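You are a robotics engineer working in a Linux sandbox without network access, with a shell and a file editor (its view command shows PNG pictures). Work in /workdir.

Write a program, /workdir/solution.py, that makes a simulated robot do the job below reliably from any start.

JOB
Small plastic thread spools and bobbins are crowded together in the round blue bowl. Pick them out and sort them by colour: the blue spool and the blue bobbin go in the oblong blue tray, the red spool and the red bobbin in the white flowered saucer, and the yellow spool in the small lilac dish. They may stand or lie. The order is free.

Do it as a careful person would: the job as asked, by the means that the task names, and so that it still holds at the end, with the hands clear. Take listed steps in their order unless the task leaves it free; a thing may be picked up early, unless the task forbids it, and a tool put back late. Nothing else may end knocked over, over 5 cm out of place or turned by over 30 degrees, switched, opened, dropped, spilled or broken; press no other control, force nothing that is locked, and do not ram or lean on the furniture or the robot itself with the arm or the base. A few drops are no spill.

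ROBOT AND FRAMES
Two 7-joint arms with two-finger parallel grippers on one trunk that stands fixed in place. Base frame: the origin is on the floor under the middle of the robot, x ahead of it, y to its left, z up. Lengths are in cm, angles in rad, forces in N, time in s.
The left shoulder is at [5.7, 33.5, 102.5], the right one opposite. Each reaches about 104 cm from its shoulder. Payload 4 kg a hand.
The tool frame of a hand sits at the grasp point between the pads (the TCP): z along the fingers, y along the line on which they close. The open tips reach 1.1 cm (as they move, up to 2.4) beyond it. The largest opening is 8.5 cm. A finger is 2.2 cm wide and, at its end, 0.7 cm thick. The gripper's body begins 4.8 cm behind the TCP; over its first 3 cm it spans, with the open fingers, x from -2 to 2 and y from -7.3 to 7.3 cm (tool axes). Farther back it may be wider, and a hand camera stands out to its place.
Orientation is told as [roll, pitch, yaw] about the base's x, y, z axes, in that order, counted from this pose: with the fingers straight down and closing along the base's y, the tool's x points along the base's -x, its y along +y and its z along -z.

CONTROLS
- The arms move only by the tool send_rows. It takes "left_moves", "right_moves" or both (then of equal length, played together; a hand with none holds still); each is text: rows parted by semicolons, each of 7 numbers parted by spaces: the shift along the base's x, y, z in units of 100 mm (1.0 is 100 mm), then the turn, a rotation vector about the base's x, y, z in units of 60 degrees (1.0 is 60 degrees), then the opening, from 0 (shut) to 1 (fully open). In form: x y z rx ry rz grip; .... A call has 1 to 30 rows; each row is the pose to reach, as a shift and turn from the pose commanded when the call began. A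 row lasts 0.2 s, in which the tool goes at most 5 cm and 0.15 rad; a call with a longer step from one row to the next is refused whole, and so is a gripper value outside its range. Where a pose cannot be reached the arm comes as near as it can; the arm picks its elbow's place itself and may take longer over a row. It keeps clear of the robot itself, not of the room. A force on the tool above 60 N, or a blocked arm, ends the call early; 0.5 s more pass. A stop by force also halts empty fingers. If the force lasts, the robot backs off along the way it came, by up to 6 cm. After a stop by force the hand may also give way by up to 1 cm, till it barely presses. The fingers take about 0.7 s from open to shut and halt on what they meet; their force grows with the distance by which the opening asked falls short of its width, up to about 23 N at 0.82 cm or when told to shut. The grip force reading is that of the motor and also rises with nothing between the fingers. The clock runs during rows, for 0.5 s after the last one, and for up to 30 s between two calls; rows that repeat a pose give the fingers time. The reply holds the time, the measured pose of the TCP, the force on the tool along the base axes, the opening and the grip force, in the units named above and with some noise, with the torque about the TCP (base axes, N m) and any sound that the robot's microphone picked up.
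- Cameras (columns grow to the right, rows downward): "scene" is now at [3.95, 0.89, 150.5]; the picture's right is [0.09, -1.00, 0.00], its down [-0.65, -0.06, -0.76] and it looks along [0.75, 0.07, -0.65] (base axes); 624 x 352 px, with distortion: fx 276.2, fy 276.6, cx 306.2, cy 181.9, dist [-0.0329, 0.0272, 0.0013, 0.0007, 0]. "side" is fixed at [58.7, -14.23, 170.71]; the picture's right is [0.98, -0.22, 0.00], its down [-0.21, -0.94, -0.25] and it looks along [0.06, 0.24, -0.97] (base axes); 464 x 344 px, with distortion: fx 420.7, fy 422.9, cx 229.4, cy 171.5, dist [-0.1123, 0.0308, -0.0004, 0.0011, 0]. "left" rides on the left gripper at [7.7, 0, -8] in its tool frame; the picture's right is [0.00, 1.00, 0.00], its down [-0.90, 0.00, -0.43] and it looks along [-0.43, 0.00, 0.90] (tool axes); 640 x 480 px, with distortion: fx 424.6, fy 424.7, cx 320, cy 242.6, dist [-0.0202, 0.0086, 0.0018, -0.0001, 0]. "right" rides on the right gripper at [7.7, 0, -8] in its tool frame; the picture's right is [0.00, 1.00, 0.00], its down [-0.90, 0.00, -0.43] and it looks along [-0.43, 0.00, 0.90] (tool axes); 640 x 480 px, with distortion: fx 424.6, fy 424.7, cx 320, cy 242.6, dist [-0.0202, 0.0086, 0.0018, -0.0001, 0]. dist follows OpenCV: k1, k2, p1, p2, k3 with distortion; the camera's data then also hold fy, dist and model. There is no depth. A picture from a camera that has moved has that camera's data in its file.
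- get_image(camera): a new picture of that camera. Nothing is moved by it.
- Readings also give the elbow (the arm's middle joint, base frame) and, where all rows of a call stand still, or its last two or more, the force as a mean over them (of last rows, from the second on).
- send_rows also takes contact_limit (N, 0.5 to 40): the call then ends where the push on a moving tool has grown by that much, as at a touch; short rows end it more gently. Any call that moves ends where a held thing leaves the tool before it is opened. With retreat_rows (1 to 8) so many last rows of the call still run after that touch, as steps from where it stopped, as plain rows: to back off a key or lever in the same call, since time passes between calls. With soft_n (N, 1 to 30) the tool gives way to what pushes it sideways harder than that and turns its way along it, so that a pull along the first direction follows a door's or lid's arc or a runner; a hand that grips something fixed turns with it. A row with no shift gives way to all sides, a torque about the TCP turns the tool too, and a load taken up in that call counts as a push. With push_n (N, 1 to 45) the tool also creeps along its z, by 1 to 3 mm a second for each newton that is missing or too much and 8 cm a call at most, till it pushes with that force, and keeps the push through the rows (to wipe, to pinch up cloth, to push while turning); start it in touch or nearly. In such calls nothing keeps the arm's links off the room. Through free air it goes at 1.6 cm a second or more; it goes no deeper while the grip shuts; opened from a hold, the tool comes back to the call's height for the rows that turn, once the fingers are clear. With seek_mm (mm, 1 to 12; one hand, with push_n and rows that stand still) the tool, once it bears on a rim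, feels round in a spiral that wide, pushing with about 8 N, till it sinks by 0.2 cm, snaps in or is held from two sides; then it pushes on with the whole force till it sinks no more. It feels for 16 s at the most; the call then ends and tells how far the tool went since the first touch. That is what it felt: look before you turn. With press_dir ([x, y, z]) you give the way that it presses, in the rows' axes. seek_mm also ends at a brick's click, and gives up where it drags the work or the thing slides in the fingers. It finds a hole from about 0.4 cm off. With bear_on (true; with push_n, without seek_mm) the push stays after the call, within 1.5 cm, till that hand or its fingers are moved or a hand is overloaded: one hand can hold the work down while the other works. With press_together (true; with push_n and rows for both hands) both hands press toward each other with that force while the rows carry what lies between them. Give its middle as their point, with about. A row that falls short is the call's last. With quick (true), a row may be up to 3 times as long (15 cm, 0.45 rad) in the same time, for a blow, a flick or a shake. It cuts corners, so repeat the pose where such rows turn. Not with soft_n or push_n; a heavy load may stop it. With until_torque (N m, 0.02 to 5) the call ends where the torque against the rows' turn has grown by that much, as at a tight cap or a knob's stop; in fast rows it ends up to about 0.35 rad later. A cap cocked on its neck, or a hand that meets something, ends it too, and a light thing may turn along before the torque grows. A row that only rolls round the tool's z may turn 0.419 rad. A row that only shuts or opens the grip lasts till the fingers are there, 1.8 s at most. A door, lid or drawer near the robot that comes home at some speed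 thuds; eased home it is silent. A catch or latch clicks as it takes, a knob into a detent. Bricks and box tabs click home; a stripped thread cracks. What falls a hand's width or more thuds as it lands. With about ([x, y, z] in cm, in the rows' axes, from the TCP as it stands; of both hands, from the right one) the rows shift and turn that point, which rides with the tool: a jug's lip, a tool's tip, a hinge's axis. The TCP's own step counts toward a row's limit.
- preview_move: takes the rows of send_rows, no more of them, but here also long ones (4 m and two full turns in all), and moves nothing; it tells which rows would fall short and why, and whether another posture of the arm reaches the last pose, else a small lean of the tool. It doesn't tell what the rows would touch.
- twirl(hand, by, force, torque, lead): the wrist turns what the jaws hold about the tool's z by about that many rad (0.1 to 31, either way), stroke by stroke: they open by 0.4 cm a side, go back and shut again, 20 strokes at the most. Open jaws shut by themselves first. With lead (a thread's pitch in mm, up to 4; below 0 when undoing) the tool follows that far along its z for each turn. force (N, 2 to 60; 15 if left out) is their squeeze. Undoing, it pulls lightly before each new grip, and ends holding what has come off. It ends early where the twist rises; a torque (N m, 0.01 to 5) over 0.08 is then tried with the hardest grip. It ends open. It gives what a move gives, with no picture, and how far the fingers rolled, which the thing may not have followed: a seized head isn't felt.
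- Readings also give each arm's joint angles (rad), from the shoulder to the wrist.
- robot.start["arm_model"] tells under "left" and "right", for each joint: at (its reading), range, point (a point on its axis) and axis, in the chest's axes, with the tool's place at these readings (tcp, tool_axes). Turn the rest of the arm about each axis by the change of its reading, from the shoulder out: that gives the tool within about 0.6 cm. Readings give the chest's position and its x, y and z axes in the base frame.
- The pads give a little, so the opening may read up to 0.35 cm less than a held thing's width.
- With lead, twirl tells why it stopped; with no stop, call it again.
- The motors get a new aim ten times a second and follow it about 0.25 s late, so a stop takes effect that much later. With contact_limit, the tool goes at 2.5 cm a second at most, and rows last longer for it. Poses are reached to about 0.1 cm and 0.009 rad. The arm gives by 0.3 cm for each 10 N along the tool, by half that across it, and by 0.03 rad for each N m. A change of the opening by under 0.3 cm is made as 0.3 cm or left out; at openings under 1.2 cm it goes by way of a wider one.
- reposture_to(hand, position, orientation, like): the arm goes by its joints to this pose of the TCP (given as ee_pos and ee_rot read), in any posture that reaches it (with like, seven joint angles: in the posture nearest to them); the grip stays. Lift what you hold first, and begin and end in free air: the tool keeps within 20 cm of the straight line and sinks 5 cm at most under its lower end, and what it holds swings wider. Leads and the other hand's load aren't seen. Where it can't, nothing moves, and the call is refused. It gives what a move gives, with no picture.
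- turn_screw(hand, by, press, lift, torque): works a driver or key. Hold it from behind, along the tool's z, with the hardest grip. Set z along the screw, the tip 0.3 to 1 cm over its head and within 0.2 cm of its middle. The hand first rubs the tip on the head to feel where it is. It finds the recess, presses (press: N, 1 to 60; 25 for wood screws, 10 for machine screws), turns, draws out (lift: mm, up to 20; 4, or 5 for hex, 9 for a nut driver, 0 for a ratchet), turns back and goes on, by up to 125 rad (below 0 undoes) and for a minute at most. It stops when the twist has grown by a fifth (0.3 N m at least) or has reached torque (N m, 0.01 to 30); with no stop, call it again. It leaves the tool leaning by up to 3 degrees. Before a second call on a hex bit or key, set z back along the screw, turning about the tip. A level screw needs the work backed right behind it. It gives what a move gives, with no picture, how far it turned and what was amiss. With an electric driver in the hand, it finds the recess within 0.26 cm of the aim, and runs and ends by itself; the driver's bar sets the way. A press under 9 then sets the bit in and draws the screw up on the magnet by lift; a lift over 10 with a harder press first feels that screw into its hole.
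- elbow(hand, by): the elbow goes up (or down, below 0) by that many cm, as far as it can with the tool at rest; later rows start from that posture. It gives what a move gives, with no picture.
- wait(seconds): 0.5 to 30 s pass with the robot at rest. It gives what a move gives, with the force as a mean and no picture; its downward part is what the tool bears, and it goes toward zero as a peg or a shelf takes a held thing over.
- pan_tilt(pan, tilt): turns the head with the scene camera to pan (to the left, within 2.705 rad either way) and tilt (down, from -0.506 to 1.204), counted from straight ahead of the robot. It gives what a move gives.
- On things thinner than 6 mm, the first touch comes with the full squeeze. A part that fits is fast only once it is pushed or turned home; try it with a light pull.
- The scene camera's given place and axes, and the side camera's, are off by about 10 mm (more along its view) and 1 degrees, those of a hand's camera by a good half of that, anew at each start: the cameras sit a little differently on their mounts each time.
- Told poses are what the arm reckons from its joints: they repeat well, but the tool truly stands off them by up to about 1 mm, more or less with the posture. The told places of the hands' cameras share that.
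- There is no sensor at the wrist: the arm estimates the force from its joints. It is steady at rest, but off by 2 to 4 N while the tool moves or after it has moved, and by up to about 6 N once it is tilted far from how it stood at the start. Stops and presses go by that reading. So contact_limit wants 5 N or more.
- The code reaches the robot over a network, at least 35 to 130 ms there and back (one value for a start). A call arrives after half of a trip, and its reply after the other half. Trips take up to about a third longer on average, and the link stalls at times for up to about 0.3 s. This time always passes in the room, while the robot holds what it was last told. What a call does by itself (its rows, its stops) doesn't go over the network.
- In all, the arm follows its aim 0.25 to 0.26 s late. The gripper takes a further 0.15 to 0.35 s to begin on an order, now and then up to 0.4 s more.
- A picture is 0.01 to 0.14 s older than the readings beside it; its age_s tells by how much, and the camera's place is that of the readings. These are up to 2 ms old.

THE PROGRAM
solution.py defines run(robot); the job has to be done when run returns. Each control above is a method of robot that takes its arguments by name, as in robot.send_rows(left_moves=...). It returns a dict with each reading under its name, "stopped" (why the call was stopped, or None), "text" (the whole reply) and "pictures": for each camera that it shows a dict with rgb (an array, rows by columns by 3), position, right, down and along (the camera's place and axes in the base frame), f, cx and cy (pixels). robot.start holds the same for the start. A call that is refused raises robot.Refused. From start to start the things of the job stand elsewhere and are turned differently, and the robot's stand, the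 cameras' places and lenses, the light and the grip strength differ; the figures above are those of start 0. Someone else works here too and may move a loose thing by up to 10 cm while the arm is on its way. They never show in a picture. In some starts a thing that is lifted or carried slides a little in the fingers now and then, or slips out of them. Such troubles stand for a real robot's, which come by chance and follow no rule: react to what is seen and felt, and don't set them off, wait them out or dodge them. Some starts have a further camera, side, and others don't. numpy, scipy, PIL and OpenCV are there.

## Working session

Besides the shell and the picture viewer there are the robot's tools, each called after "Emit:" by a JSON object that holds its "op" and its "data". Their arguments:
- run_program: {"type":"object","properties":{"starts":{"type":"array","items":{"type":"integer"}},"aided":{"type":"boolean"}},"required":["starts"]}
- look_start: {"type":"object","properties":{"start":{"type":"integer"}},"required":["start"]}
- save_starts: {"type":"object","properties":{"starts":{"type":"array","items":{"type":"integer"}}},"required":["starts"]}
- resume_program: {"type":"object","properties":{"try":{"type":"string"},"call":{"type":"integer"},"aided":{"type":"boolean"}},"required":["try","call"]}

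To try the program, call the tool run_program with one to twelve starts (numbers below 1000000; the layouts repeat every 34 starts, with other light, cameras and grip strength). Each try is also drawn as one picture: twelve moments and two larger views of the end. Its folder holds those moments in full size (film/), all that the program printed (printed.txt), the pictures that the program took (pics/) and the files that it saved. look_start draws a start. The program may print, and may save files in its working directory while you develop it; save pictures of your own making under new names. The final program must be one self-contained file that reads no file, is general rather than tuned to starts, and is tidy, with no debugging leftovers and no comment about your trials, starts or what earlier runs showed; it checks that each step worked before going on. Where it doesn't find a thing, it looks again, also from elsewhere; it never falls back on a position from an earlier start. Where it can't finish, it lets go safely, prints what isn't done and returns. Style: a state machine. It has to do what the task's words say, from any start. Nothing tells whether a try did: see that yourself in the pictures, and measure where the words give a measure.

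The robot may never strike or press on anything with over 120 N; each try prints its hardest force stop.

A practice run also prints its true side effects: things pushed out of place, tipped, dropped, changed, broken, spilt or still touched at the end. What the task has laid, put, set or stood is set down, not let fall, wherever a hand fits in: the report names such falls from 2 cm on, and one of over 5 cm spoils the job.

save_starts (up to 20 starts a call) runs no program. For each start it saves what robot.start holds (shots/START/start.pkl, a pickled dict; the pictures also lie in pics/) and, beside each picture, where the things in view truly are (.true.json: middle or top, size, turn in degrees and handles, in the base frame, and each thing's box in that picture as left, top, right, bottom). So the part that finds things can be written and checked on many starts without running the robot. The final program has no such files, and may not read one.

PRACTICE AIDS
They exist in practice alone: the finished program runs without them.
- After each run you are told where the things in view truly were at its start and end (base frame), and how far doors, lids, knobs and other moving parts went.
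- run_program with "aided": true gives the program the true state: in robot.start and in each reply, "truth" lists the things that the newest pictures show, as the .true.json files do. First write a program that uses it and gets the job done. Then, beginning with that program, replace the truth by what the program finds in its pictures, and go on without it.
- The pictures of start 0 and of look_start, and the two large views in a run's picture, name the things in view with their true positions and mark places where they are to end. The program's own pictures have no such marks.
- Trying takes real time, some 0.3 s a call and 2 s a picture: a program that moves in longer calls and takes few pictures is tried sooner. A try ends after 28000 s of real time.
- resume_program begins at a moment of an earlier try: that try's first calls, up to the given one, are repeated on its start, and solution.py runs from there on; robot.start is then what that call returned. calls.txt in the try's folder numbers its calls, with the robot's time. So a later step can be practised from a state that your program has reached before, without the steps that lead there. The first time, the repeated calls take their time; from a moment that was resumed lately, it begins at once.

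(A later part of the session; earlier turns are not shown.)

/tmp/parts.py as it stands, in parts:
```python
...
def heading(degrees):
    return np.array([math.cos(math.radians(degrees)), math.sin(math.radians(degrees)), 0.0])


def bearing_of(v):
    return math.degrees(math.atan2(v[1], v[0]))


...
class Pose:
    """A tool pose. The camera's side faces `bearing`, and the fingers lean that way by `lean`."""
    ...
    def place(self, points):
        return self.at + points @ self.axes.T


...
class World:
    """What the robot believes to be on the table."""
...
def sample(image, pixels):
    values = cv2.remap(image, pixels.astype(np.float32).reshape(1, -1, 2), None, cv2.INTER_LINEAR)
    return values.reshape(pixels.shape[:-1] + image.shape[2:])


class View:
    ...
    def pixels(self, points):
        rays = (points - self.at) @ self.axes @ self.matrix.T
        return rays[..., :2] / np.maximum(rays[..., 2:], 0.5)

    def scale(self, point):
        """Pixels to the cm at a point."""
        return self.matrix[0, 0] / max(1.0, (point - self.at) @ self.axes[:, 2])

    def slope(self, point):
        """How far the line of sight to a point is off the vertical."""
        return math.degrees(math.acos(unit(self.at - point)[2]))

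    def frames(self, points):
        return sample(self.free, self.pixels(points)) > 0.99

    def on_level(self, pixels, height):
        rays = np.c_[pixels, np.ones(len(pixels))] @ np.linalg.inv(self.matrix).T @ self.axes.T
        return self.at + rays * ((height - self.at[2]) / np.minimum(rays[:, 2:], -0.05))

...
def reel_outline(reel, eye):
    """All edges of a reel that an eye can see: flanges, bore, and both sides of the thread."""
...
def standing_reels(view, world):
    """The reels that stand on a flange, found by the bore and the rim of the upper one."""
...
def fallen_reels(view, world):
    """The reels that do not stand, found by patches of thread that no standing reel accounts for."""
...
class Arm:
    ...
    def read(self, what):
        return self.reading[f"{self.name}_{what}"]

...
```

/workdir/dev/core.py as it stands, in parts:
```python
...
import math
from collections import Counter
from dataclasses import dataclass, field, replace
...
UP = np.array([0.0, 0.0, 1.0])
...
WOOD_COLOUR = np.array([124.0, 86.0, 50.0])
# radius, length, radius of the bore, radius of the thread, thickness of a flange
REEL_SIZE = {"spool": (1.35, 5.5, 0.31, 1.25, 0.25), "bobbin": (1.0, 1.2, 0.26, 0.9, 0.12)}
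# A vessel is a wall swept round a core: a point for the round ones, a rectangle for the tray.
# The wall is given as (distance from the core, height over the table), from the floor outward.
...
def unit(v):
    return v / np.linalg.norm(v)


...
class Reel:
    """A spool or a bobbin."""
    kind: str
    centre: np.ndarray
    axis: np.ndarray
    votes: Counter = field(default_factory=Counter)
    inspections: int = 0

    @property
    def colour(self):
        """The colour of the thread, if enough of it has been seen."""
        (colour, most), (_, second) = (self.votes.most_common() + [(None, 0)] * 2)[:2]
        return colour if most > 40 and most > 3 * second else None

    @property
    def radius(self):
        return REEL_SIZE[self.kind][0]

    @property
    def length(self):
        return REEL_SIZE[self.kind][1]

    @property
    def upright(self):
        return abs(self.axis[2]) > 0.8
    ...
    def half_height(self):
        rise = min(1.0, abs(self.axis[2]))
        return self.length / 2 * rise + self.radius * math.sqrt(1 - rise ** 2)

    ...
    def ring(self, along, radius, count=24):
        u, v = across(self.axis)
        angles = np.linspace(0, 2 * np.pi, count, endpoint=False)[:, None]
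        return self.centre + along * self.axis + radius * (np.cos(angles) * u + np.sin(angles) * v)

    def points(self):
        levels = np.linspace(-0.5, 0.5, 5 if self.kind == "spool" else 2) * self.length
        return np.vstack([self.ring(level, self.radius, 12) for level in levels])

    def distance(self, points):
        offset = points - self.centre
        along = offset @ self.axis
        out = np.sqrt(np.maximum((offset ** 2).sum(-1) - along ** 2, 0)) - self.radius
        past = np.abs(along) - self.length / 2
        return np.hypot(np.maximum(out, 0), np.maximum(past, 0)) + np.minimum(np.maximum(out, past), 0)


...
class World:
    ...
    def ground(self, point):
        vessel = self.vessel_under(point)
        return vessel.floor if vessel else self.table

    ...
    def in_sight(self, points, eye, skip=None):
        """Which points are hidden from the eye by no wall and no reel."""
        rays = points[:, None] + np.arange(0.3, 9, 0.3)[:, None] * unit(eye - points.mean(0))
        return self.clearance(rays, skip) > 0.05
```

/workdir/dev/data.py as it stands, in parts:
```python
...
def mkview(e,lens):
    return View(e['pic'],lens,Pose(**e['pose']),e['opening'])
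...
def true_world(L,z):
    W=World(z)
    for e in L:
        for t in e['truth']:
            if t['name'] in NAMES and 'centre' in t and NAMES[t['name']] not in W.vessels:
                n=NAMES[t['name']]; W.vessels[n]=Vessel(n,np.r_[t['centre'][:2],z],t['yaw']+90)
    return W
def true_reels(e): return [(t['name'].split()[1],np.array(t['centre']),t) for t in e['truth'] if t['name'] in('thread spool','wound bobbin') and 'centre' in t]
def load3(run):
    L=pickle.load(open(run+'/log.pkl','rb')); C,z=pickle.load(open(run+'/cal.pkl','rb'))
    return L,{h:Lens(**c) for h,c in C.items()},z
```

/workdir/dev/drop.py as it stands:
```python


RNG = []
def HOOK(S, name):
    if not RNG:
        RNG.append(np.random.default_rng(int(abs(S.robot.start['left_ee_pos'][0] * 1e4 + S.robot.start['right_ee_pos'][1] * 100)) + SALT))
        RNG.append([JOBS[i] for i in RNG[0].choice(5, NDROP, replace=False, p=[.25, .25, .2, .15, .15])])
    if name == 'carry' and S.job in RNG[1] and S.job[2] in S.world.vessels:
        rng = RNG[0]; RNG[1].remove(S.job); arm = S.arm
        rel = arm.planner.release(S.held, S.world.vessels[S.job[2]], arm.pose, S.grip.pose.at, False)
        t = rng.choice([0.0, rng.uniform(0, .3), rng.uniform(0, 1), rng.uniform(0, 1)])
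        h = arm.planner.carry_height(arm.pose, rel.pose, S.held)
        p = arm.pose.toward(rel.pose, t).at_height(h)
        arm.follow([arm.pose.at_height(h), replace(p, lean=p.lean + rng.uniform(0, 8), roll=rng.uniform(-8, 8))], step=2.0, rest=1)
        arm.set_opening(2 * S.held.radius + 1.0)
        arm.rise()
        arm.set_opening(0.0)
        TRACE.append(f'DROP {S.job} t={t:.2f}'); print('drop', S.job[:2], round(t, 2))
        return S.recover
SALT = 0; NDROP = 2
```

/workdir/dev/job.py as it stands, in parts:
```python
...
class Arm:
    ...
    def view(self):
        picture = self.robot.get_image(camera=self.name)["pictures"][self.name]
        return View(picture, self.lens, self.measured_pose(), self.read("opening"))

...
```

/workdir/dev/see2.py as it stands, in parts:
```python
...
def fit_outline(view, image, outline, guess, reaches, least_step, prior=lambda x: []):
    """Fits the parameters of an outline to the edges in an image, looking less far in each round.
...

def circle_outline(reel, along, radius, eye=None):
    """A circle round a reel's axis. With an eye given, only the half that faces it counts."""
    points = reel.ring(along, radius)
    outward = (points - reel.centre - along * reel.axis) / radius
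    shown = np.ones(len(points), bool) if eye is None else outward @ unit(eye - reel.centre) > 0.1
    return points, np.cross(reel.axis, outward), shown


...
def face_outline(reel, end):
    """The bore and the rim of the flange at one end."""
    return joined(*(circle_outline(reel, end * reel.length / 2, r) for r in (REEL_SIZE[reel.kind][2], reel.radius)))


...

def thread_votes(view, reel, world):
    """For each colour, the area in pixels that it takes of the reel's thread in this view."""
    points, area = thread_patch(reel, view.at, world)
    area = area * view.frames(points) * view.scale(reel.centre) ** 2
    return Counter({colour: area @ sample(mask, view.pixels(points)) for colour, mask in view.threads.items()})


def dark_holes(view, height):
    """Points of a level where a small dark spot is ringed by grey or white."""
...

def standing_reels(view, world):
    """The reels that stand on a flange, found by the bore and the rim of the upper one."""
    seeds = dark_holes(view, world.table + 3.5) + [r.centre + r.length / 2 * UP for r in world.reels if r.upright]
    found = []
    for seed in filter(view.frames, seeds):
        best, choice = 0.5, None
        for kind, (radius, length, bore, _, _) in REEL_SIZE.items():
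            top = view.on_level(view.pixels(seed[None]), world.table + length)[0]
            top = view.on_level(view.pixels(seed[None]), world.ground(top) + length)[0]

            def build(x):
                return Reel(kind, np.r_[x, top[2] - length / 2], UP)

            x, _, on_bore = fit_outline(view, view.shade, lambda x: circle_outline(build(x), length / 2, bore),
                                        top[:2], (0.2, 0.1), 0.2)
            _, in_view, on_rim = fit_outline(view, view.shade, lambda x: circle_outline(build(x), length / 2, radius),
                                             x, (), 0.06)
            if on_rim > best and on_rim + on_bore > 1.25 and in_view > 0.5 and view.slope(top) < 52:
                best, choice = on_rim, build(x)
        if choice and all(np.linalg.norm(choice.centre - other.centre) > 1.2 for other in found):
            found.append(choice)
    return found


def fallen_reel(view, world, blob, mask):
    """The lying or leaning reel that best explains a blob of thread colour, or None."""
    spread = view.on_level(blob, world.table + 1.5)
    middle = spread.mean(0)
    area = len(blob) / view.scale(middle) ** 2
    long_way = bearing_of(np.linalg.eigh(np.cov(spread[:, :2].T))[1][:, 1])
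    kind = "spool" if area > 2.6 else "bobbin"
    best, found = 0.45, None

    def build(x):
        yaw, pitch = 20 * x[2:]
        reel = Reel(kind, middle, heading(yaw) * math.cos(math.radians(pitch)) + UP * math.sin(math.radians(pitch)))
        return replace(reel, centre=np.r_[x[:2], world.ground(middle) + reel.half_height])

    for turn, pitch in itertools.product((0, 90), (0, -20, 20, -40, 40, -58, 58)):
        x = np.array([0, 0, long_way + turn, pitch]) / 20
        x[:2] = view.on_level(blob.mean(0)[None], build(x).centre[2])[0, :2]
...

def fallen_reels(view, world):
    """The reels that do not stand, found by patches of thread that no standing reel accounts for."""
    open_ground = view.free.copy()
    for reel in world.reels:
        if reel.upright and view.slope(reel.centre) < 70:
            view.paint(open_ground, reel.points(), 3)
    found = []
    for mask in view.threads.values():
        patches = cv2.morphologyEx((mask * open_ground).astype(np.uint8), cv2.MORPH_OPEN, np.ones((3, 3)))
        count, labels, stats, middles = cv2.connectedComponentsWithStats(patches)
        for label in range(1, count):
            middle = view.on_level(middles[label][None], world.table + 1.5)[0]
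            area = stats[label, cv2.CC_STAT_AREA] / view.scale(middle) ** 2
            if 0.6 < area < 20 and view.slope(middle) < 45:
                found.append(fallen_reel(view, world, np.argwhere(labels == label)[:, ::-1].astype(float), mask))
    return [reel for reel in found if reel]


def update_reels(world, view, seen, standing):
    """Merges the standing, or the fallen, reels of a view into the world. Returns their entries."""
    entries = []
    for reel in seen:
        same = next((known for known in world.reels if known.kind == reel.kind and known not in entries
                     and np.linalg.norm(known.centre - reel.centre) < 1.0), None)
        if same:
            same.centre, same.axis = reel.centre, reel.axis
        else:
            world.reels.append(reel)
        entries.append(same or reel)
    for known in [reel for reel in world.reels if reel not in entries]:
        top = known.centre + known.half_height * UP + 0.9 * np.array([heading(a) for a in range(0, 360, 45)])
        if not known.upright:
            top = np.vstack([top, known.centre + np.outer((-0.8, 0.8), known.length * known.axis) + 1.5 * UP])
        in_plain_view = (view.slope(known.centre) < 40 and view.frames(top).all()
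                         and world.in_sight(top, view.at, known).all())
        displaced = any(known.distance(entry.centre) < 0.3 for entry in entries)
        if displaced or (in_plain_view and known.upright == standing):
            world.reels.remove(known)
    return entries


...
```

```bash
cat > /tmp/tf1.py <<'E'
exec(open('/workdir/dev/data.py').read())
import inspect
def true_axis(t):
    return None
ims=[]; tot=Counter()
for run in sys.argv[1:]:
    L,lens,z=load3(run); TW=true_world(L,z); done=Counter()
    for i,e in enumerate(L):
        T=[(k,c,t) for k,c,t in true_reels(e) if 12<t['tilt']<168 and not (e['held'] and np.linalg.norm(Pose(**e['pose']).place(e['held'][1])-c)<1.5)]
        if not T: continue
        v=mkview(e,lens[e['hand']])
        T=[x for x in T if v.slope(x[1])<42 and v.frames(x[1]+np.array([[3,0,0],[-3,0,0],[0,3,0],[0,-3,0.]])*(1 if x[0]=='spool' else .5)).all()]
        key=lambda x:(tuple(x[1].round(0)),tuple((v.at/3).round(0)))
        T=[x for x in T if not done[key(x)]]
        if not T: continue
        for x in T: done[key(x)]+=1
        W=World(z,dict(TW.vessels)); W.reels=standing_reels(v,W); t0=time.time(); F=fallen_reels(v,W); dt=time.time()-t0
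        for k,c,t in T:
            f=min(F+W.reels,key=lambda r:np.linalg.norm(r.centre-c),default=None)
            ok=f is not None and np.linalg.norm(f.centre-c)<2
            good=ok and np.linalg.norm(f.centre-c)<0.6 and f.kind==k and not f.upright
            tot['good' if good else 'bad' if ok else 'miss']+=1
            print(os.path.basename(run)[4:],i,k,c,t['tilt'],t['yaw'],'slope',round(v.slope(c)),'->',(f.kind,f.centre-c,round(bearing_of(f.axis)),round(math.degrees(math.asin(f.axis[2])))) if ok else None,round(dt,1),'' if good else '<<<<')
            if not good or os.environ.get('ALL'):
                im=np.clip(v.rgb,0,255).astype(np.uint8); s=v.scale(c); p=v.pixels(c[None])[0]; z_=240/(9*s)
                M=np.array([[z_,0,120-z_*p[0]],[0,z_,120-z_*p[1]]]); im=cv2.warpAffine(im,M,(240,240))
                if ok:
                    pts,_,sh=reel_outline(f,v.at)
                    for q in v.pixels(pts[sh]): cv2.circle(im,tuple(int(a) for a in M@np.r_[q,1]),1,(0,255,0),-1)
                cv2.putText(im,f"{os.path.basename(run)[9:]}/{i}",(3,14),0,.5,(255,255,0),1); ims.append(im)
print(tot)
ims=ims[:32]
while len(ims)%8: ims.append(ims[0]*0)
if ims: cv2.imwrite('/tmp/v/m.png',np.vstack([np.hstack(ims[i:i+8]) for i in range(0,len(ims),8)])[...,::-1])
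E
cd /workdir; python3 /tmp/tf1.py runs/010_*
```

```text
start23 13 spool [78.9 -8.9 76.2] 90 -79.0 slope 6 -> ('spool', array([-0.02, -0.04,  0.43]), -168, 7) 0.7 
start23 14 spool [78.9 -8.9 76.2] 90 -79.0 slope 1 -> ('spool', array([-0.24, -0.09,  0.17]), -169, 1) 0.9 
start23 22 spool [ 79.3 -22.5  77.3] 105 -18.0 slope 2 -> None 0.8 <<<<
start23 23 spool [ 79.3 -22.5  77.3] 105 -18.0 slope 9 -> None 1.0 <<<<
start23 24 spool [ 79.3 -22.5  77.3] 105 -18.0 slope 14 -> ('spool', array([ 0.07, -0.12, -0.75]), -140, 1) 1.5 <<<<
start23 44 spool [ 79.3 -22.5  77.3] 105 -18.0 slope 5 -> ('spool', array([-0.02,  0.11, -0.8 ]), -144, 0) 0.5 <<<<
start23 45 spool [ 79.3 -22.5  77.3] 105 -18.0 slope 11 -> None 0.7 <<<<
start23 46 spool [ 79.3 -22.5  77.3] 105 -18.0 slope 13 -> None 0.7 <<<<
start23 47 spool [ 79.3 -22.5  77.3] 105 -18.0 slope 28 -> ('spool', array([-0.23, -0.08,  0.23]), -147, 25) 0.7 
start23 48 spool [ 79.3 -22.5  77.3] 105 -18.0 slope 2 -> None 1.4 <<<<
start24 18 spool [69.  -1.8 76.7] 90 177.0 slope 10 -> None 0.8 <<<<
start24 19 spool [69.  -1.8 76.7] 90 177.0 slope 8 -> ('spool', array([0.08, 0.14, 0.14]), 87, -1) 0.8 
start24 20 spool [69.  -1.8 76.7] 90 177.0 slope 8 -> ('spool', array([0.07, 0.11, 0.13]), 88, -1) 0.7 
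start24 25 spool [69.1 -1.8 76.6] 90 -180.0 slope 2 -> ('spool', array([ 0.11, -0.39,  1.33]), 89, -29) 0.8 <<<<
start24 27 spool [69.1 -1.8 76.6] 90 -180.0 slope 2 -> ('spool', array([ 0.19, -0.51,  1.23]), 92, -26) 1.0 <<<<
start24 28 spool [69.1 -1.8 76.6] 90 -180.0 slope 9 -> ('spool', array([0.11, 0.37, 0.39]), 91, 5) 0.8 
start24 33 spool [69.1 -1.8 76.6] 90 -180.0 slope 2 -> ('spool', array([ 0.09, -0.45,  1.28]), 87, -27) 1.1 <<<<
start24 37 spool [69.1 -1.8 76.6] 90 -180.0 slope 12 -> ('spool', array([0.12, 0.02, 0.59]), 89, -9) 0.8 <<<<
start24 38 spool [69.1 -1.8 76.6] 90 -180.0 slope 7 -> ('spool', array([0.21, 0.15, 0.17]), 91, 0) 0.5 
start24 40 spool [69.1 -1.8 76.6] 90 -180.0 slope 16 -> ('spool', array([ 0.15, -0.05,  0.43]), 90, -6) 1.2 
start24 40 bobbin [63.2  4.4 75.9] 90 39.0 slope 7 -> ('bobbin', array([0.29, 0.05, 0.18]), -55, 6) 1.2 
start24 41 spool [69.1 -1.8 76.6] 90 -180.0 slope 23 -> ('spool', array([0.09, 0.  , 0.41]), 89, -5) 1.1 
start24 41 bobbin [63.2  4.4 75.9] 90 39.0 slope 1 -> ('bobbin', array([0.16, 0.14, 0.13]), -52, 1) 1.1 
start24 42 bobbin [63.2  4.4 75.9] 90 39.0 slope 21 -> ('bobbin', array([0.1 , 0.07, 0.12]), 132, 1) 0.7 
start24 45 bobbin [70.4 22.9 76.6] 90 111.0 slope 2 -> ('bobbin', array([0.17, 0.14, 0.04]), -159, 3) 0.5 
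start24 46 spool [69.1 -1.8 76.6] 90 -180.0 slope 10 -> ('spool', array([0.16, 0.1 , 0.19]), 90, 1) 0.9 
start24 49 spool [69.1 -1.8 76.6] 90 -180.0 slope 14 -> ('spool', array([ 0.38, -0.29,  1.29]), 94, -28) 0.4 <<<<
start25 13 spool [69.1 -7.5 76.2] 90 58.0 slope 9 -> None 0.7 <<<<
start25 14 spool [69.1 -7.5 76.2] 90 58.0 slope 15 -> None 1.3 <<<<
start25 15 spool [69.1 -7.5 76.2] 90 58.0 slope 20 -> ('spool', array([ 0.06, -0.2 ,  0.17]), 147, -2) 0.9 
start25 16 spool [69.1 -7.5 76.2] 90 58.0 slope 2 -> ('spool', array([-0.18,  0.04,  0.08]), 148, 0) 0.8 
start25 17 spool [69.1 -7.5 76.2] 90 58.0 slope 26 -> ('spool', array([ 0.06, -0.13,  0.17]), 148, -2) 0.6 
start25 18 spool [69.1 -7.5 76.2] 90 58.0 slope 8 -> None 0.7 <<<<
start25 45 spool [69.1 -7.5 76.2] 90 58.0 slope 18 -> None 1.3 <<<<
start25 46 spool [69.1 -7.5 76.2] 90 58.0 slope 22 -> None 1.1 <<<<
start25 49 spool [69.1 -7.5 76.2] 90 58.0 slope 21 -> ('spool', array([0.09, 0.03, 0.24]), 149, -3) 1.1 
start25 65 spool [69.1 -7.5 76.2] 90 58.0 slope 23 -> None 0.7 <<<<
start25 101 spool [ 65.2 -27.6  77.3] 105 78.0 slope 2 -> ('spool', array([-0.16, -0.21, -0.35]), -158, 10) 0.9 
start25 102 spool [ 65.2 -27.6  77.3] 105 78.0 slope 8 -> None 0.8 <<<<
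start25 103 spool [ 65.2 -27.6  77.3] 105 78.0 slope 14 -> ('spool', array([-0.21,  0.03, -0.74]), -163, 2) 0.7 <<<<
start25 107 spool [ 65.2 -27.6  77.3] 105 78.0 slope 14 -> ('spool', array([-0.06, -0.04, -0.82]), -161, 0) 0.4 <<<<
start25 108 spool [ 65.3 -27.6  77.3] 105 78.0 slope 9 -> None 0.9 <<<<
start25 109 spool [ 65.3 -27.6  77.3] 105 78.0 slope 10 -> None 0.8 <<<<
start26 13 spool [ 64.3 -17.9  76.6] 90 -43.0 slope 3 -> ('spool', array([-0.25, -0.29,  0.35]), 47, -8) 1.2 
start26 38 spool [ 64.3 -17.9  76.6] 90 -43.0 slope 11 -> ('spool', array([-0.28, -0.41,  0.81]), 50, -20) 0.8 <<<<
start26 39 spool [ 64.3 -17.9  76.6] 90 -43.0 slope 2 -> None 0.9 <<<<
start26 42 spool [ 64.3 -17.9  76.6] 90 -43.0 slope 8 -> ('spool', array([-0.19, -0.33,  0.42]), 50, -10) 0.9 
start27 13 spool [67.3 -8.4 77.5] 74 -96.0 slope 6 -> None 1.5 <<<<
start27 14 spool [67.3 -8.4 77.5] 74 -96.0 slope 17 -> ('spool', array([0.01, 0.07, 0.06]), 155, 19) 1.5 
start27 15 spool [67.3 -8.4 77.5] 74 -96.0 slope 12 -> None 0.5 <<<<
start27 17 spool [67.3 -8.4 77.5] 74 -96.0 slope 13 -> ('spool', array([-0.01,  0.04,  0.07]), 156, 19) 0.8 
start27 18 spool [67.3 -8.4 77.5] 74 -96.0 slope 40 -> None 0.4 <<<<
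start27 20 spool [67.3 -8.4 77.5] 74 -96.0 slope 13 -> ('spool', array([ 0.21, -0.09, -0.16]), 157, 13) 0.5 
start27 28 spool [67.3 -8.4 77.5] 74 -96.0 slope 17 -> ('spool', array([-0.03,  0.07,  0.04]), 156, 18) 0.7 
start27 31 spool [67.3 -8.4 77.5] 74 -96.0 slope 18 -> ('spool', array([ 0.3, -0.1, -0.3]), 154, 10) 1.7 
start27 35 spool [67.3 -8.4 77.5] 74 -96.0 slope 15 -> ('spool', array([-0.02, -0.  , -0.11]), 158, 15) 2.7 
start27 49 spool [67.3 -8.4 77.5] 74 -96.0 slope 14 -> ('spool', array([-0.03,  0.05,  0.04]), 156, 18) 1.4 
start27 51 spool [67.3 -8.4 77.5] 74 -96.0 slope 8 -> None 0.8 <<<<
start27 65 spool [67.3 -8.4 77.5] 74 -96.0 slope 1 -> ('spool', array([ 0.06, -0.  ,  0.09]), 157, 20) 1.4 
start27 66 spool [67.3 -8.4 77.5] 74 -96.0 slope 8 -> ('spool', array([ 0.01, -0.  ,  0.06]), 157, 19) 1.3 
start28 18 spool [81.3 16.9 76.2] 90 83.0 slope 10 -> ('spool', array([-0.04,  0.06,  0.08]), 173, 4) 1.2 
start28 19 spool [81.3 16.9 76.2] 90 83.0 slope 1 -> ('spool', array([-0.01,  0.02, -0.03]), 174, 2) 0.8 
start28 38 spool [81.3 16.9 76.2] 90 83.0 slope 29 -> ('spool', array([-0.12, -0.01,  0.05]), 176, 4) 0.6 
start28 44 spool [81.3 16.9 76.2] 90 83.0 slope 30 -> ('spool', array([0.23, 0.21, 0.08]), 175, -4) 0.5 
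start29 13 spool [80.6 -1.4 76.2] 90 50.0 slope 14 -> ('spool', array([ 0.29, -0.11,  0.29]), 140, -3) 0.7 
start29 14 spool [80.6 -1.4 76.2] 90 50.0 slope 1 -> ('spool', array([-0.13,  0.27,  0.16]), 141, 1) 1.4 
start29 16 spool [80.6 -1.4 76.2] 90 50.0 slope 7 -> ('spool', array([ 0.31, -0.07,  0.27]), 140, -3) 0.9 
start29 21 spool [ 73.1 -11.6  76.6] 90 63.0 slope 1 -> ('spool', array([-0.2 ,  0.27, -0.07]), 152, 0) 1.1 
start29 22 spool [ 73.1 -11.6  76.6] 90 63.0 slope 8 -> ('spool', array([-0.22,  0.29, -0.02]), 153, 1) 1.2 
start29 26 spool [ 73.1 -11.6  76.6] 90 63.0 slope 35 -> ('spool', array([0.37, 0.08, 0.15]), 156, -5) 1.3 
start29 26 spool [73.   3.1 76.6] 90 164.0 slope 10 -> ('spool', array([-0.07, -0.01,  0.83]), 73, -16) 1.3 <<<<
start29 27 spool [73.   3.1 76.6] 90 164.0 slope 11 -> ('spool', array([0.13, 0.37, 0.6 ]), 73, 11) 1.1 <<<<
start29 32 spool [73.   3.1 76.6] 90 164.0 slope 22 -> ('spool', array([ 0.11, -0.31,  0.65]), 79, -12) 1.4 <<<<
start29 33 spool [73.   3.1 76.6] 90 164.0 slope 11 -> ('spool', array([0.01, 0.09, 0.17]), 74, -1) 1.3 
start29 34 spool [73.   3.1 76.6] 90 164.0 slope 8 -> ('spool', array([0.02, 0.1 , 0.17]), 74, 1) 0.5 
start29 38 spool [73.   3.1 76.6] 90 164.0 slope 2 -> ('spool', array([-0.17, -0.4 ,  1.19]), 72, -26) 1.8 <<<<
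start29 39 spool [73.   3.1 76.6] 90 164.0 slope 9 -> None 0.7 <<<<
start29 40 spool [ 73.1 -11.6  76.6] 90 63.0 slope 27 -> None 1.7 <<<<
start29 40 spool [73.   3.1 76.6] 90 164.0 slope 8 -> ('spool', array([0.02, 0.12, 0.27]), 75, 3) 1.7 
start29 41 spool [ 73.1 -11.6  76.6] 90 63.0 slope 27 -> None 1.5 <<<<
start29 41 spool [73.   3.1 76.6] 90 164.0 slope 16 -> None 1.5 <<<<
start29 43 spool [73.   3.1 76.6] 90 164.0 slope 29 -> ('spool', array([-0.01,  0.14,  0.21]), 75, 2) 0.7 
start29 44 spool [ 73.1 -11.6  76.6] 90 63.0 slope 17 -> None 1.4 <<<<
start29 44 spool [73.   3.1 76.6] 90 164.0 slope 37 -> None 1.4 <<<<
start29 55 spool [72.4 31.  77.1] 86 -174.0 slope 1 -> ('spool', array([ 0.05,  0.49, -0.04]), 87, -3) 0.7 
start29 56 spool [72.4 31.  77.1] 86 -174.0 slope 8 -> None 0.8 <<<<
start29 57 spool [72.4 31.  77.1] 86 -174.0 slope 15 -> None 0.6 <<<<
start29 58 spool [72.4 31.  77.1] 86 -174.0 slope 30 -> ('spool', array([-0.09, -0.26,  0.38]), 86, -12) 0.8 
start29 59 spool [72.4 31.  77.1] 86 -174.0 slope 23 -> None 0.7 <<<<
start29 68 spool [ 73.1 -11.6  76.6] 90 63.0 slope 22 -> None 0.7 <<<<
start29 82 spool [ 73.1 -11.6  76.6] 90 63.0 slope 21 -> ('spool', array([0.03, 0.19, 0.14]), 152, 5) 1.0 
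Counter({'good': 47, 'miss': 30, 'bad': 14})
```

View /tmp/v/m.png

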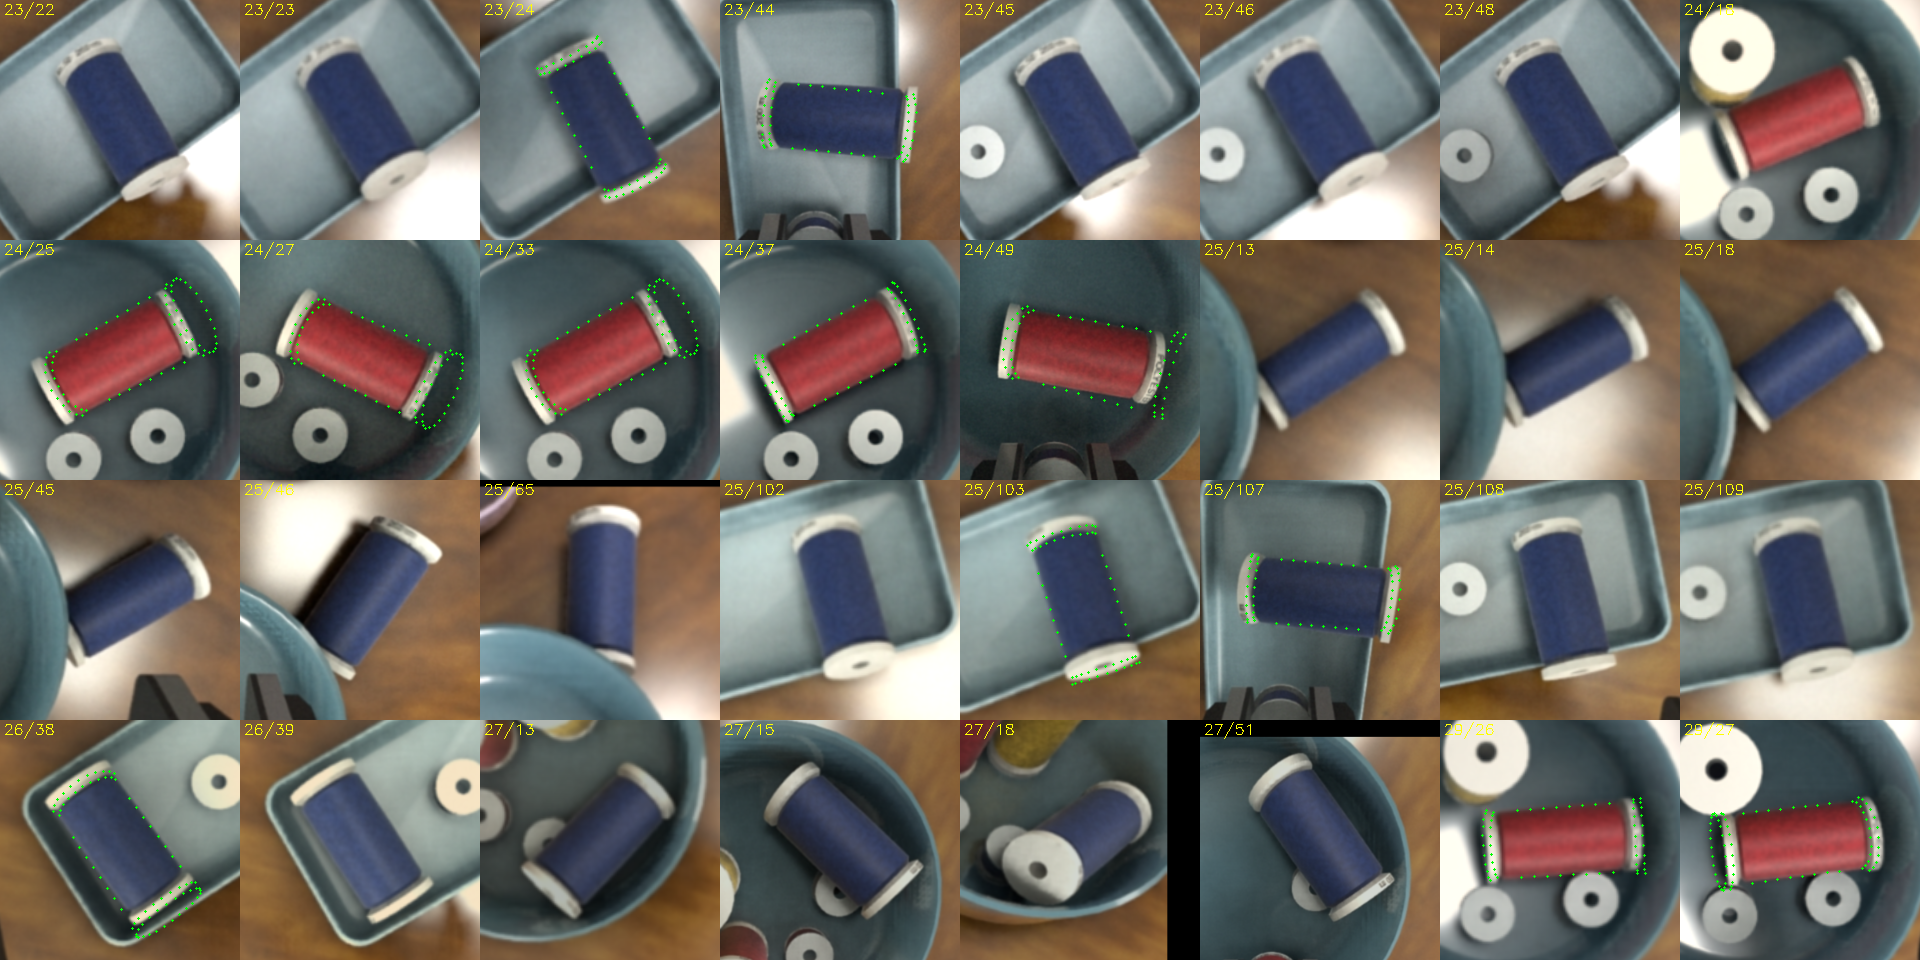

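```bash
cat > /tmp/meas.py <<'E'
exec(open('/workdir/dev/data.py').read())
ims=[]
for run,i,k,h in [('010_start28',19,'spool',76.2),('010_start24',38,'spool',76.65),('010_start25',16,'spool',76.2),('010_start24',41,'bobbin',75.95)]:
    L,lens,z=load3('runs/'+run); e=L[i]; v=mkview(e,lens[e['hand']])
    _,c,t=[x for x in true_reels(e) if x[0]==k and x[2]['tilt']==90][0]
    ax=heading(t['yaw']+90); sd=heading(t['yaw']); w=4 if k=='spool' else 2
    g=np.linspace(-w,w,481); P=c+g[None,:,None]*ax+g[:,None,None]*sd; P[...,2]=h+(z-75)
    im=np.clip(cv2.remap((v.raw*v.lens.gain).astype(np.float32),v.pixels(P).astype(np.float32),None,cv2.INTER_CUBIC),0,255).astype(np.uint8)
    for a in np.arange(-w,w+.01,.5):
        p=int((a+w)/2/w*480); l=20 if a%1==0 else 10
        cv2.line(im,(p,0),(p,l),(255,255,0),1); cv2.line(im,(0,p),(l,p),(255,255,0),1)
    ims.append(im); print(v.at-c, ax)
    col=[cc for cc in v.threads if sample(v.threads[cc],v.pixels(c[None]))[0]>.5][0]
    m=cv2.remap(v.threads[col],v.pixels(P).astype(np.float32),None,cv2.INTER_LINEAR)
    print(col,'across',m[:,240].sum()*2*w/480,'along mid',m[240].sum()*2*w/480,'along side',m[240+int(240/w*(1.05 if k=="spool" else .7))].sum()*2*w/480,m[240-int(240/w*(1.05 if k=="spool" else .7))].sum()*2*w/480)
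cv2.imwrite('/tmp/v/m.png',np.hstack(ims)[...,::-1])
E
cd /workdir; python3 /tmp/meas.py
```

```text
[ 0.14  0.19 21.69] [-0.99  0.12  0.  ]
red across 2.6473958 along mid 4.7976074 along side 4.6197915 4.669271
[ 2.19  0.59 17.66] [ 0. -1.  0.]
red across 2.5206869 along mid 4.8879395 along side 2.9212403 4.761393
[ 0.1 -0.8 21.5] [-0.85  0.53  0.  ]
blue across 2.392855 along mid 4.731901 along side 4.416569 4.4767413
[-0.45  0.23 22.48] [-0.63  0.78  0.  ]
red across 1.9163574 along mid 0.9284261 along side 0.9796875 0.91844076
```

View /tmp/v/m.png

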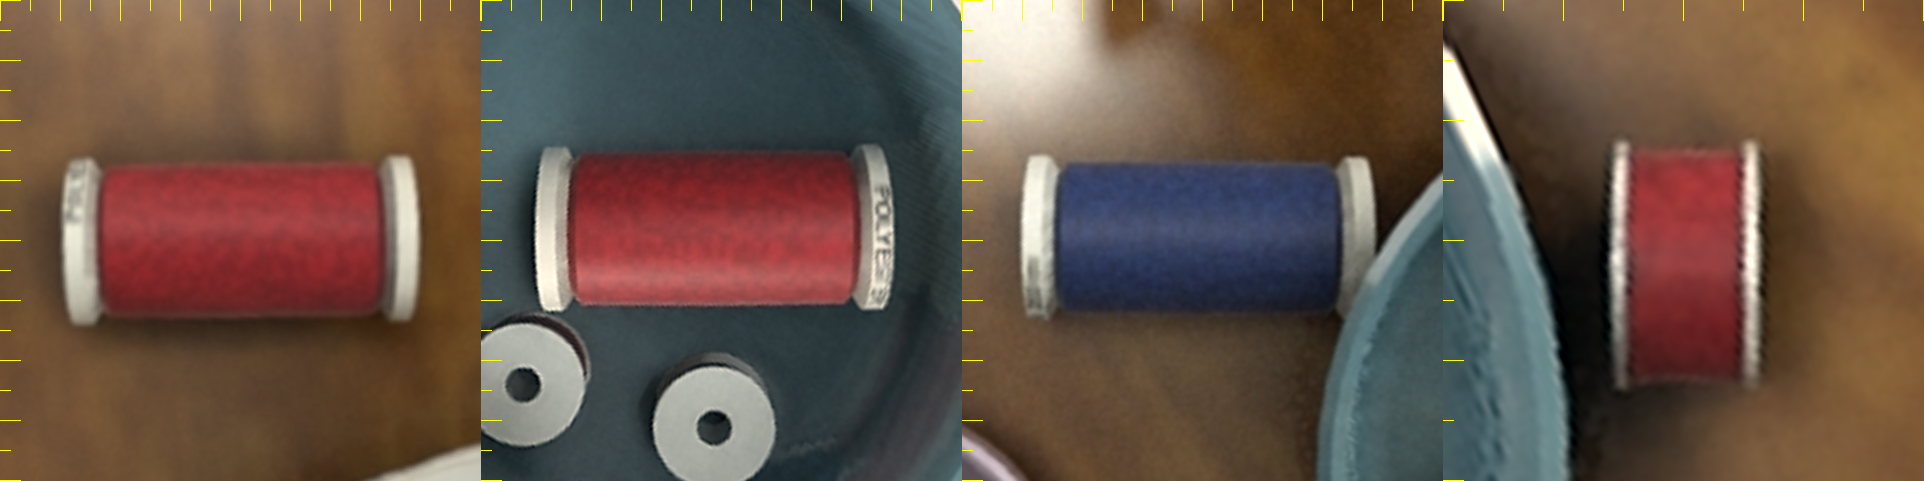

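```bash
cd /workdir/dev; python3 - <<'E'
def sub(f,a,b):
    s=open(f).read(); assert s.count(a)==1,(f,a,s.count(a)); open(f,'w').write(s.replace(a,b))
def cut(f,a,b,new):
    s=open(f).read(); i=s.index(a); j=s.index(b,i); open(f,'w').write(s[:i]+new+s[j:])
cut('core.py','# radius, length, radius of the bore','# A vessel is a wall','''Size = namedtuple("Size", "radius length bore thread_radius thread_length")
REEL_SIZE = {"spool": Size(1.35, 5.5, 0.31, 1.25, 4.5), "bobbin": Size(1.0, 1.2, 0.26, 0.93, 0.9)}
''')
sub('core.py','from collections import Counter','from collections import Counter, namedtuple')
cut('core.py','''    @property
    def radius(self):''','''    @property
    def upright''','''    @property
    def size(self):
        return REEL_SIZE[self.kind]

    @property
    def width(self):
        return 2 * self.size.radius

''')
sub('core.py','return self.length / 2 * rise + self.radius * math.sqrt(1 - rise ** 2)','return self.size.length / 2 * rise + self.size.thread_radius * math.sqrt(1 - rise ** 2)')
sub('core.py','''5 if self.kind == "spool" else 2) * self.length
        return np.vstack([self.ring(level, self.radius, 12) for level in levels])''','''5 if self.kind == "spool" else 2) * self.size.length
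        return np.vstack([self.ring(level, self.size.radius, 12) for level in levels])''')
sub('core.py','along ** 2, 0)) - self.radius','along ** 2, 0)) - self.size.radius')
sub('core.py','past = np.abs(along) - self.length / 2','past = np.abs(along) - self.size.length / 2')
cut('see2.py','def circle_outline','def thread_votes','''def face_outline(reel, radius):
    """A circle on the upper flange of a standing reel."""
    points = reel.ring(reel.size.length / 2, radius)
    return points, np.cross(UP, points - reel.centre) / radius, np.ones(len(points), bool)


def near_arc(reel, eye, along, radius, half_angle, count=9):
    """The part of a circle round a reel's axis that faces an eye, with its tangents."""
    side = unit(np.cross(reel.axis, eye - reel.centre))
    angles = np.radians(np.linspace(-half_angle, half_angle, count))[:, None]
    outward = np.cos(angles) * np.cross(side, reel.axis) + np.sin(angles) * side
    return reel.centre + along * reel.axis + radius * outward, np.cross(reel.axis, outward)


def thread_outline(reel, eye):
    """The border of a reel's thread as an eye sees it: an arc at each flange, and both sides."""
    radius, length = reel.size.thread_radius, reel.size.thread_length
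    parts = [near_arc(reel, eye, end * length / 2, radius, 55) for end in (-1, 1)]
    parts += [(near_arc(reel, eye, level * length, radius, 87, 2)[0], [reel.axis] * 2)
              for level in np.linspace(-0.35, 0.35, 6)]
    points, tangents = (np.vstack(part) for part in zip(*parts))
    return points, tangents, np.ones(len(points), bool)


def thread_patch(reel, eye, world):
    """Points on a reel's thread, and the area that each of them shows to an eye."""
    radius, length = reel.size.thread_radius, reel.size.thread_length
    levels = np.linspace(-0.42, 0.42, 9) * length
    points = np.vstack([reel.ring(level, radius) for level in levels])
    along = np.repeat(levels, len(points) // len(levels))
    sight = unit(eye - reel.centre)
    facing = (points - reel.centre - along[:, None] * reel.axis) @ sight / radius
    rise = sight @ reel.axis
    clear_of_flange = (length / 2 - along * np.sign(rise)) * facing > 0.15 * abs(rise)
    shown = (facing > 0.1) & clear_of_flange & world.in_sight(points, eye, reel)
    return points, facing * shown * 2 * np.pi * radius * length / len(points)


''')
cut('see2.py','def standing_reels','def fallen_reels','''def standing_reels(view, world):
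    """The reels that stand on a flange, found by the bore and the rim of the upper one."""
    seeds = dark_holes(view, world.table + 3.5)
    seeds += [reel.centre + reel.half_height * UP for reel in world.reels if reel.upright]
    found = []
    for seed in filter(view.frames, seeds):
        best, choice = 0.5, None
        for kind, size in REEL_SIZE.items():
            top = view.on_level(view.pixels(seed[None]), world.table + size.length)[0]
            top = view.on_level(view.pixels(seed[None]), world.ground(top) + size.length)[0]

            def build(x):
                return Reel(kind, np.r_[x, top[2] - size.length / 2], UP)

            x, _, on_bore = fit_outline(view, view.shade, lambda x: face_outline(build(x), size.bore),
                                        top[:2], (0.2, 0.1), 0.2)
            _, in_view, on_rim = fit_outline(view, view.shade, lambda x: face_outline(build(x), size.radius),
                                             x, (), 0.06)
            if on_rim > best and on_rim + on_bore > 1.25 and in_view > 0.5 and view.slope(top) < 52:
                best, choice = on_rim, build(x)
        if choice and all(np.linalg.norm(choice.centre - other.centre) > 1.2 for other in found):
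            found.append(choice)
    return found


def has_flanges(view, world, reel):
    """Whether the picture shows pale, colourless plastic where the reel's flanges would be."""
    along = (reel.size.length + reel.size.thread_length) / 4
    points = np.vstack([near_arc(reel, view.at, end * along, reel.size.radius, 50)[0] for end in (-1, 1)])
    colours = sample(view.rgb, view.pixels(points))
    pale = colours.min(1) > np.maximum(0.62 * colours.max(1), 40)
    return pale.sum() >= 0.6 * max(world.in_sight(points, view.at, reel).sum(), 9)


def fallen_reel(view, world, patch):
    """The lying or leaning reel that best explains a patch of thread colour, or None."""
    blob = np.argwhere(patch)[:, ::-1]
    spread = view.on_level(blob, world.table + 1.5)
    middle = spread.mean(0)
    area = len(blob) / view.scale(middle) ** 2
    long_way = bearing_of(np.linalg.eigh(np.cov(spread[:, :2].T))[1][:, 1])
    kind = "spool" if area > 3.0 else "bobbin"
    soft_patch = cv2.GaussianBlur(patch, (0, 0), 1.0)

    def build(x):
        """x holds the place, the yaw and pitch in units of 20 degrees, and a lift off the ground."""
        yaw, pitch = 20 * x[2], math.radians(20 * x[3])
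        reel = Reel(kind, middle, heading(yaw) * math.cos(pitch) + UP * math.sin(pitch))
        return replace(reel, centre=np.r_[x[:2], world.ground(middle) + reel.half_height + x[4]])

    def overlap(reel):
        points, shown = thread_patch(reel, view.at, world)
        both = shown @ sample(patch, view.pixels(points))
        return both / (shown.sum() + max(len(blob) / view.scale(points.mean(0)) ** 2 - both, 0))

    best, found = 0.6, None
    for turn, pitch in itertools.product((0, 90), (0, -25, 25, -50, 50, 88)):
        x = np.array([*middle[:2], (long_way + turn) / 20, pitch / 20, 0])
        drawn = view.pixels(thread_outline(build(x), view.at)[0]).mean(0)
        x[:2] += np.subtract(*view.on_level(np.array([blob.mean(0), drawn]), build(x).centre[2]))[:2]
        if overlap(build(x)) < 0.4:
            continue
        x, in_view, on_edge = fit_outline(view, soft_patch, lambda x: thread_outline(build(x), view.at), x,
                                          (0.8, 0.4, 0.2), 0.3, lambda x: [0.05 * x[3], 0.3 * x[4]])
        score = overlap(build(x)) * (0.7 + 0.3 * on_edge)
        if in_view > 0.9 and score > best and has_flanges(view, world, build(x)):
            best, found = score, build(x)
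    return found if found and not found.upright else None


''')
sub('see2.py','found.append(fallen_reel(view, world, np.argwhere(labels == label)[:, ::-1].astype(float), mask))','found.append(fallen_reel(view, world, np.float32(labels == label)))')
sub('see2.py','if 0.6 < area < 20 and','if 0.9 < area < 20 and')
sub('see2.py','known.length * known.axis','known.size.length * known.axis')
import re
for f in ('plan.py','job.py','drop.py'):
    s=open(f).read(); s=re.sub(r'2 \* ((?:self\.|S\.)?(?:reel|held))\.radius',r'\1.width',s); open(f,'w').write(s)
E
grep -n '\.radius\|\.length' plan.py job.py; sed -i 's/reel_outline(f,v.at)/thread_outline(f,v.at)/' /tmp/tf1.py; cd /workdir; python3 /tmp/tf1.py runs/010_* | sed -e 's/array//' | grep -e '<<<<' -e Counter
```

```text
start23 46 spool [ 79.3 -22.5  77.3] 105 -18.0 slope 13 -> ('spool', ([-0.21, -0.  ,  0.63]), -142, 19) 0.7 <<<<
start23 47 spool [ 79.3 -22.5  77.3] 105 -18.0 slope 28 -> ('spool', ([-0.35,  0.02,  0.57]), -143, 18) 0.8 <<<<
start24 40 bobbin [63.2  4.4 75.9] 90 39.0 slope 7 -> ('bobbin', ([0.25, 0.17, 0.99]), -50, 1) 1.0 <<<<
start24 41 spool [69.1 -1.8 76.6] 90 -180.0 slope 23 -> ('spool', ([0.04, 0.4 , 0.5 ]), 91, 2) 0.9 <<<<
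start24 41 bobbin [63.2  4.4 75.9] 90 39.0 slope 1 -> ('bobbin', ([0.12, 0.17, 0.81]), -51, -1) 0.9 <<<<
start25 13 spool [69.1 -7.5 76.2] 90 58.0 slope 9 -> ('spool', ([ 0.18, -0.1 , -0.85]), 147, -2) 0.7 <<<<
start25 14 spool [69.1 -7.5 76.2] 90 58.0 slope 15 -> ('spool', ([ 0.14, -0.37, -1.12]), 147, -4) 1.0 <<<<
start25 15 spool [69.1 -7.5 76.2] 90 58.0 slope 20 -> ('spool', ([ 0.14,  0.13, -0.65]), 148, 0) 0.8 <<<<
start25 17 spool [69.1 -7.5 76.2] 90 58.0 slope 26 -> ('spool', ([-0.24,  0.08, -0.68]), 148, 4) 0.8 <<<<
start25 18 spool [69.1 -7.5 76.2] 90 58.0 slope 8 -> ('spool', ([ 0.08, -0.03, -0.6 ]), 148, 0) 0.7 <<<<
start25 45 spool [69.1 -7.5 76.2] 90 58.0 slope 18 -> ('spool', ([ 0.14, -0.37, -0.88]), 148, -4) 0.7 <<<<
start25 46 spool [69.1 -7.5 76.2] 90 58.0 slope 22 -> ('spool', ([-0.04, -0.39, -0.49]), 150, -4) 1.1 <<<<
start25 49 spool [69.1 -7.5 76.2] 90 58.0 slope 21 -> ('spool', ([-0.28, -0.12, -0.77]), 147, 5) 1.1 <<<<
start25 65 spool [69.1 -7.5 76.2] 90 58.0 slope 23 -> None 0.7 <<<<
start27 13 spool [67.3 -8.4 77.5] 74 -96.0 slope 6 -> ('spool', ([-0.12,  0.02, -0.99]), 157, 15) 1.0 <<<<
start27 14 spool [67.3 -8.4 77.5] 74 -96.0 slope 17 -> ('spool', ([ 0.01, -0.41, -1.1 ]), 160, 3) 1.1 <<<<
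start27 17 spool [67.3 -8.4 77.5] 74 -96.0 slope 13 -> ('spool', ([-0.12, -0.27, -0.94]), 157, 12) 0.7 <<<<
start27 18 spool [67.3 -8.4 77.5] 74 -96.0 slope 40 -> ('spool', ([ 1.06, -0.47, -1.37]), 158, 16) 0.7 <<<<
start27 31 spool [67.3 -8.4 77.5] 74 -96.0 slope 18 -> ('spool', ([-0.02,  0.22, -0.68]), 157, 17) 0.8 <<<<
start29 13 spool [80.6 -1.4 76.2] 90 50.0 slope 14 -> ('spool', ([ 0.31,  0.17, -0.73]), 140, -2) 0.6 <<<<
start29 16 spool [80.6 -1.4 76.2] 90 50.0 slope 7 -> ('spool', ([ 0.16,  0.14, -0.63]), 140, 0) 0.9 <<<<
start29 39 spool [73.   3.1 76.6] 90 164.0 slope 9 -> None 0.5 <<<<
Counter({'good': 69, 'bad': 20, 'miss': 2})
```

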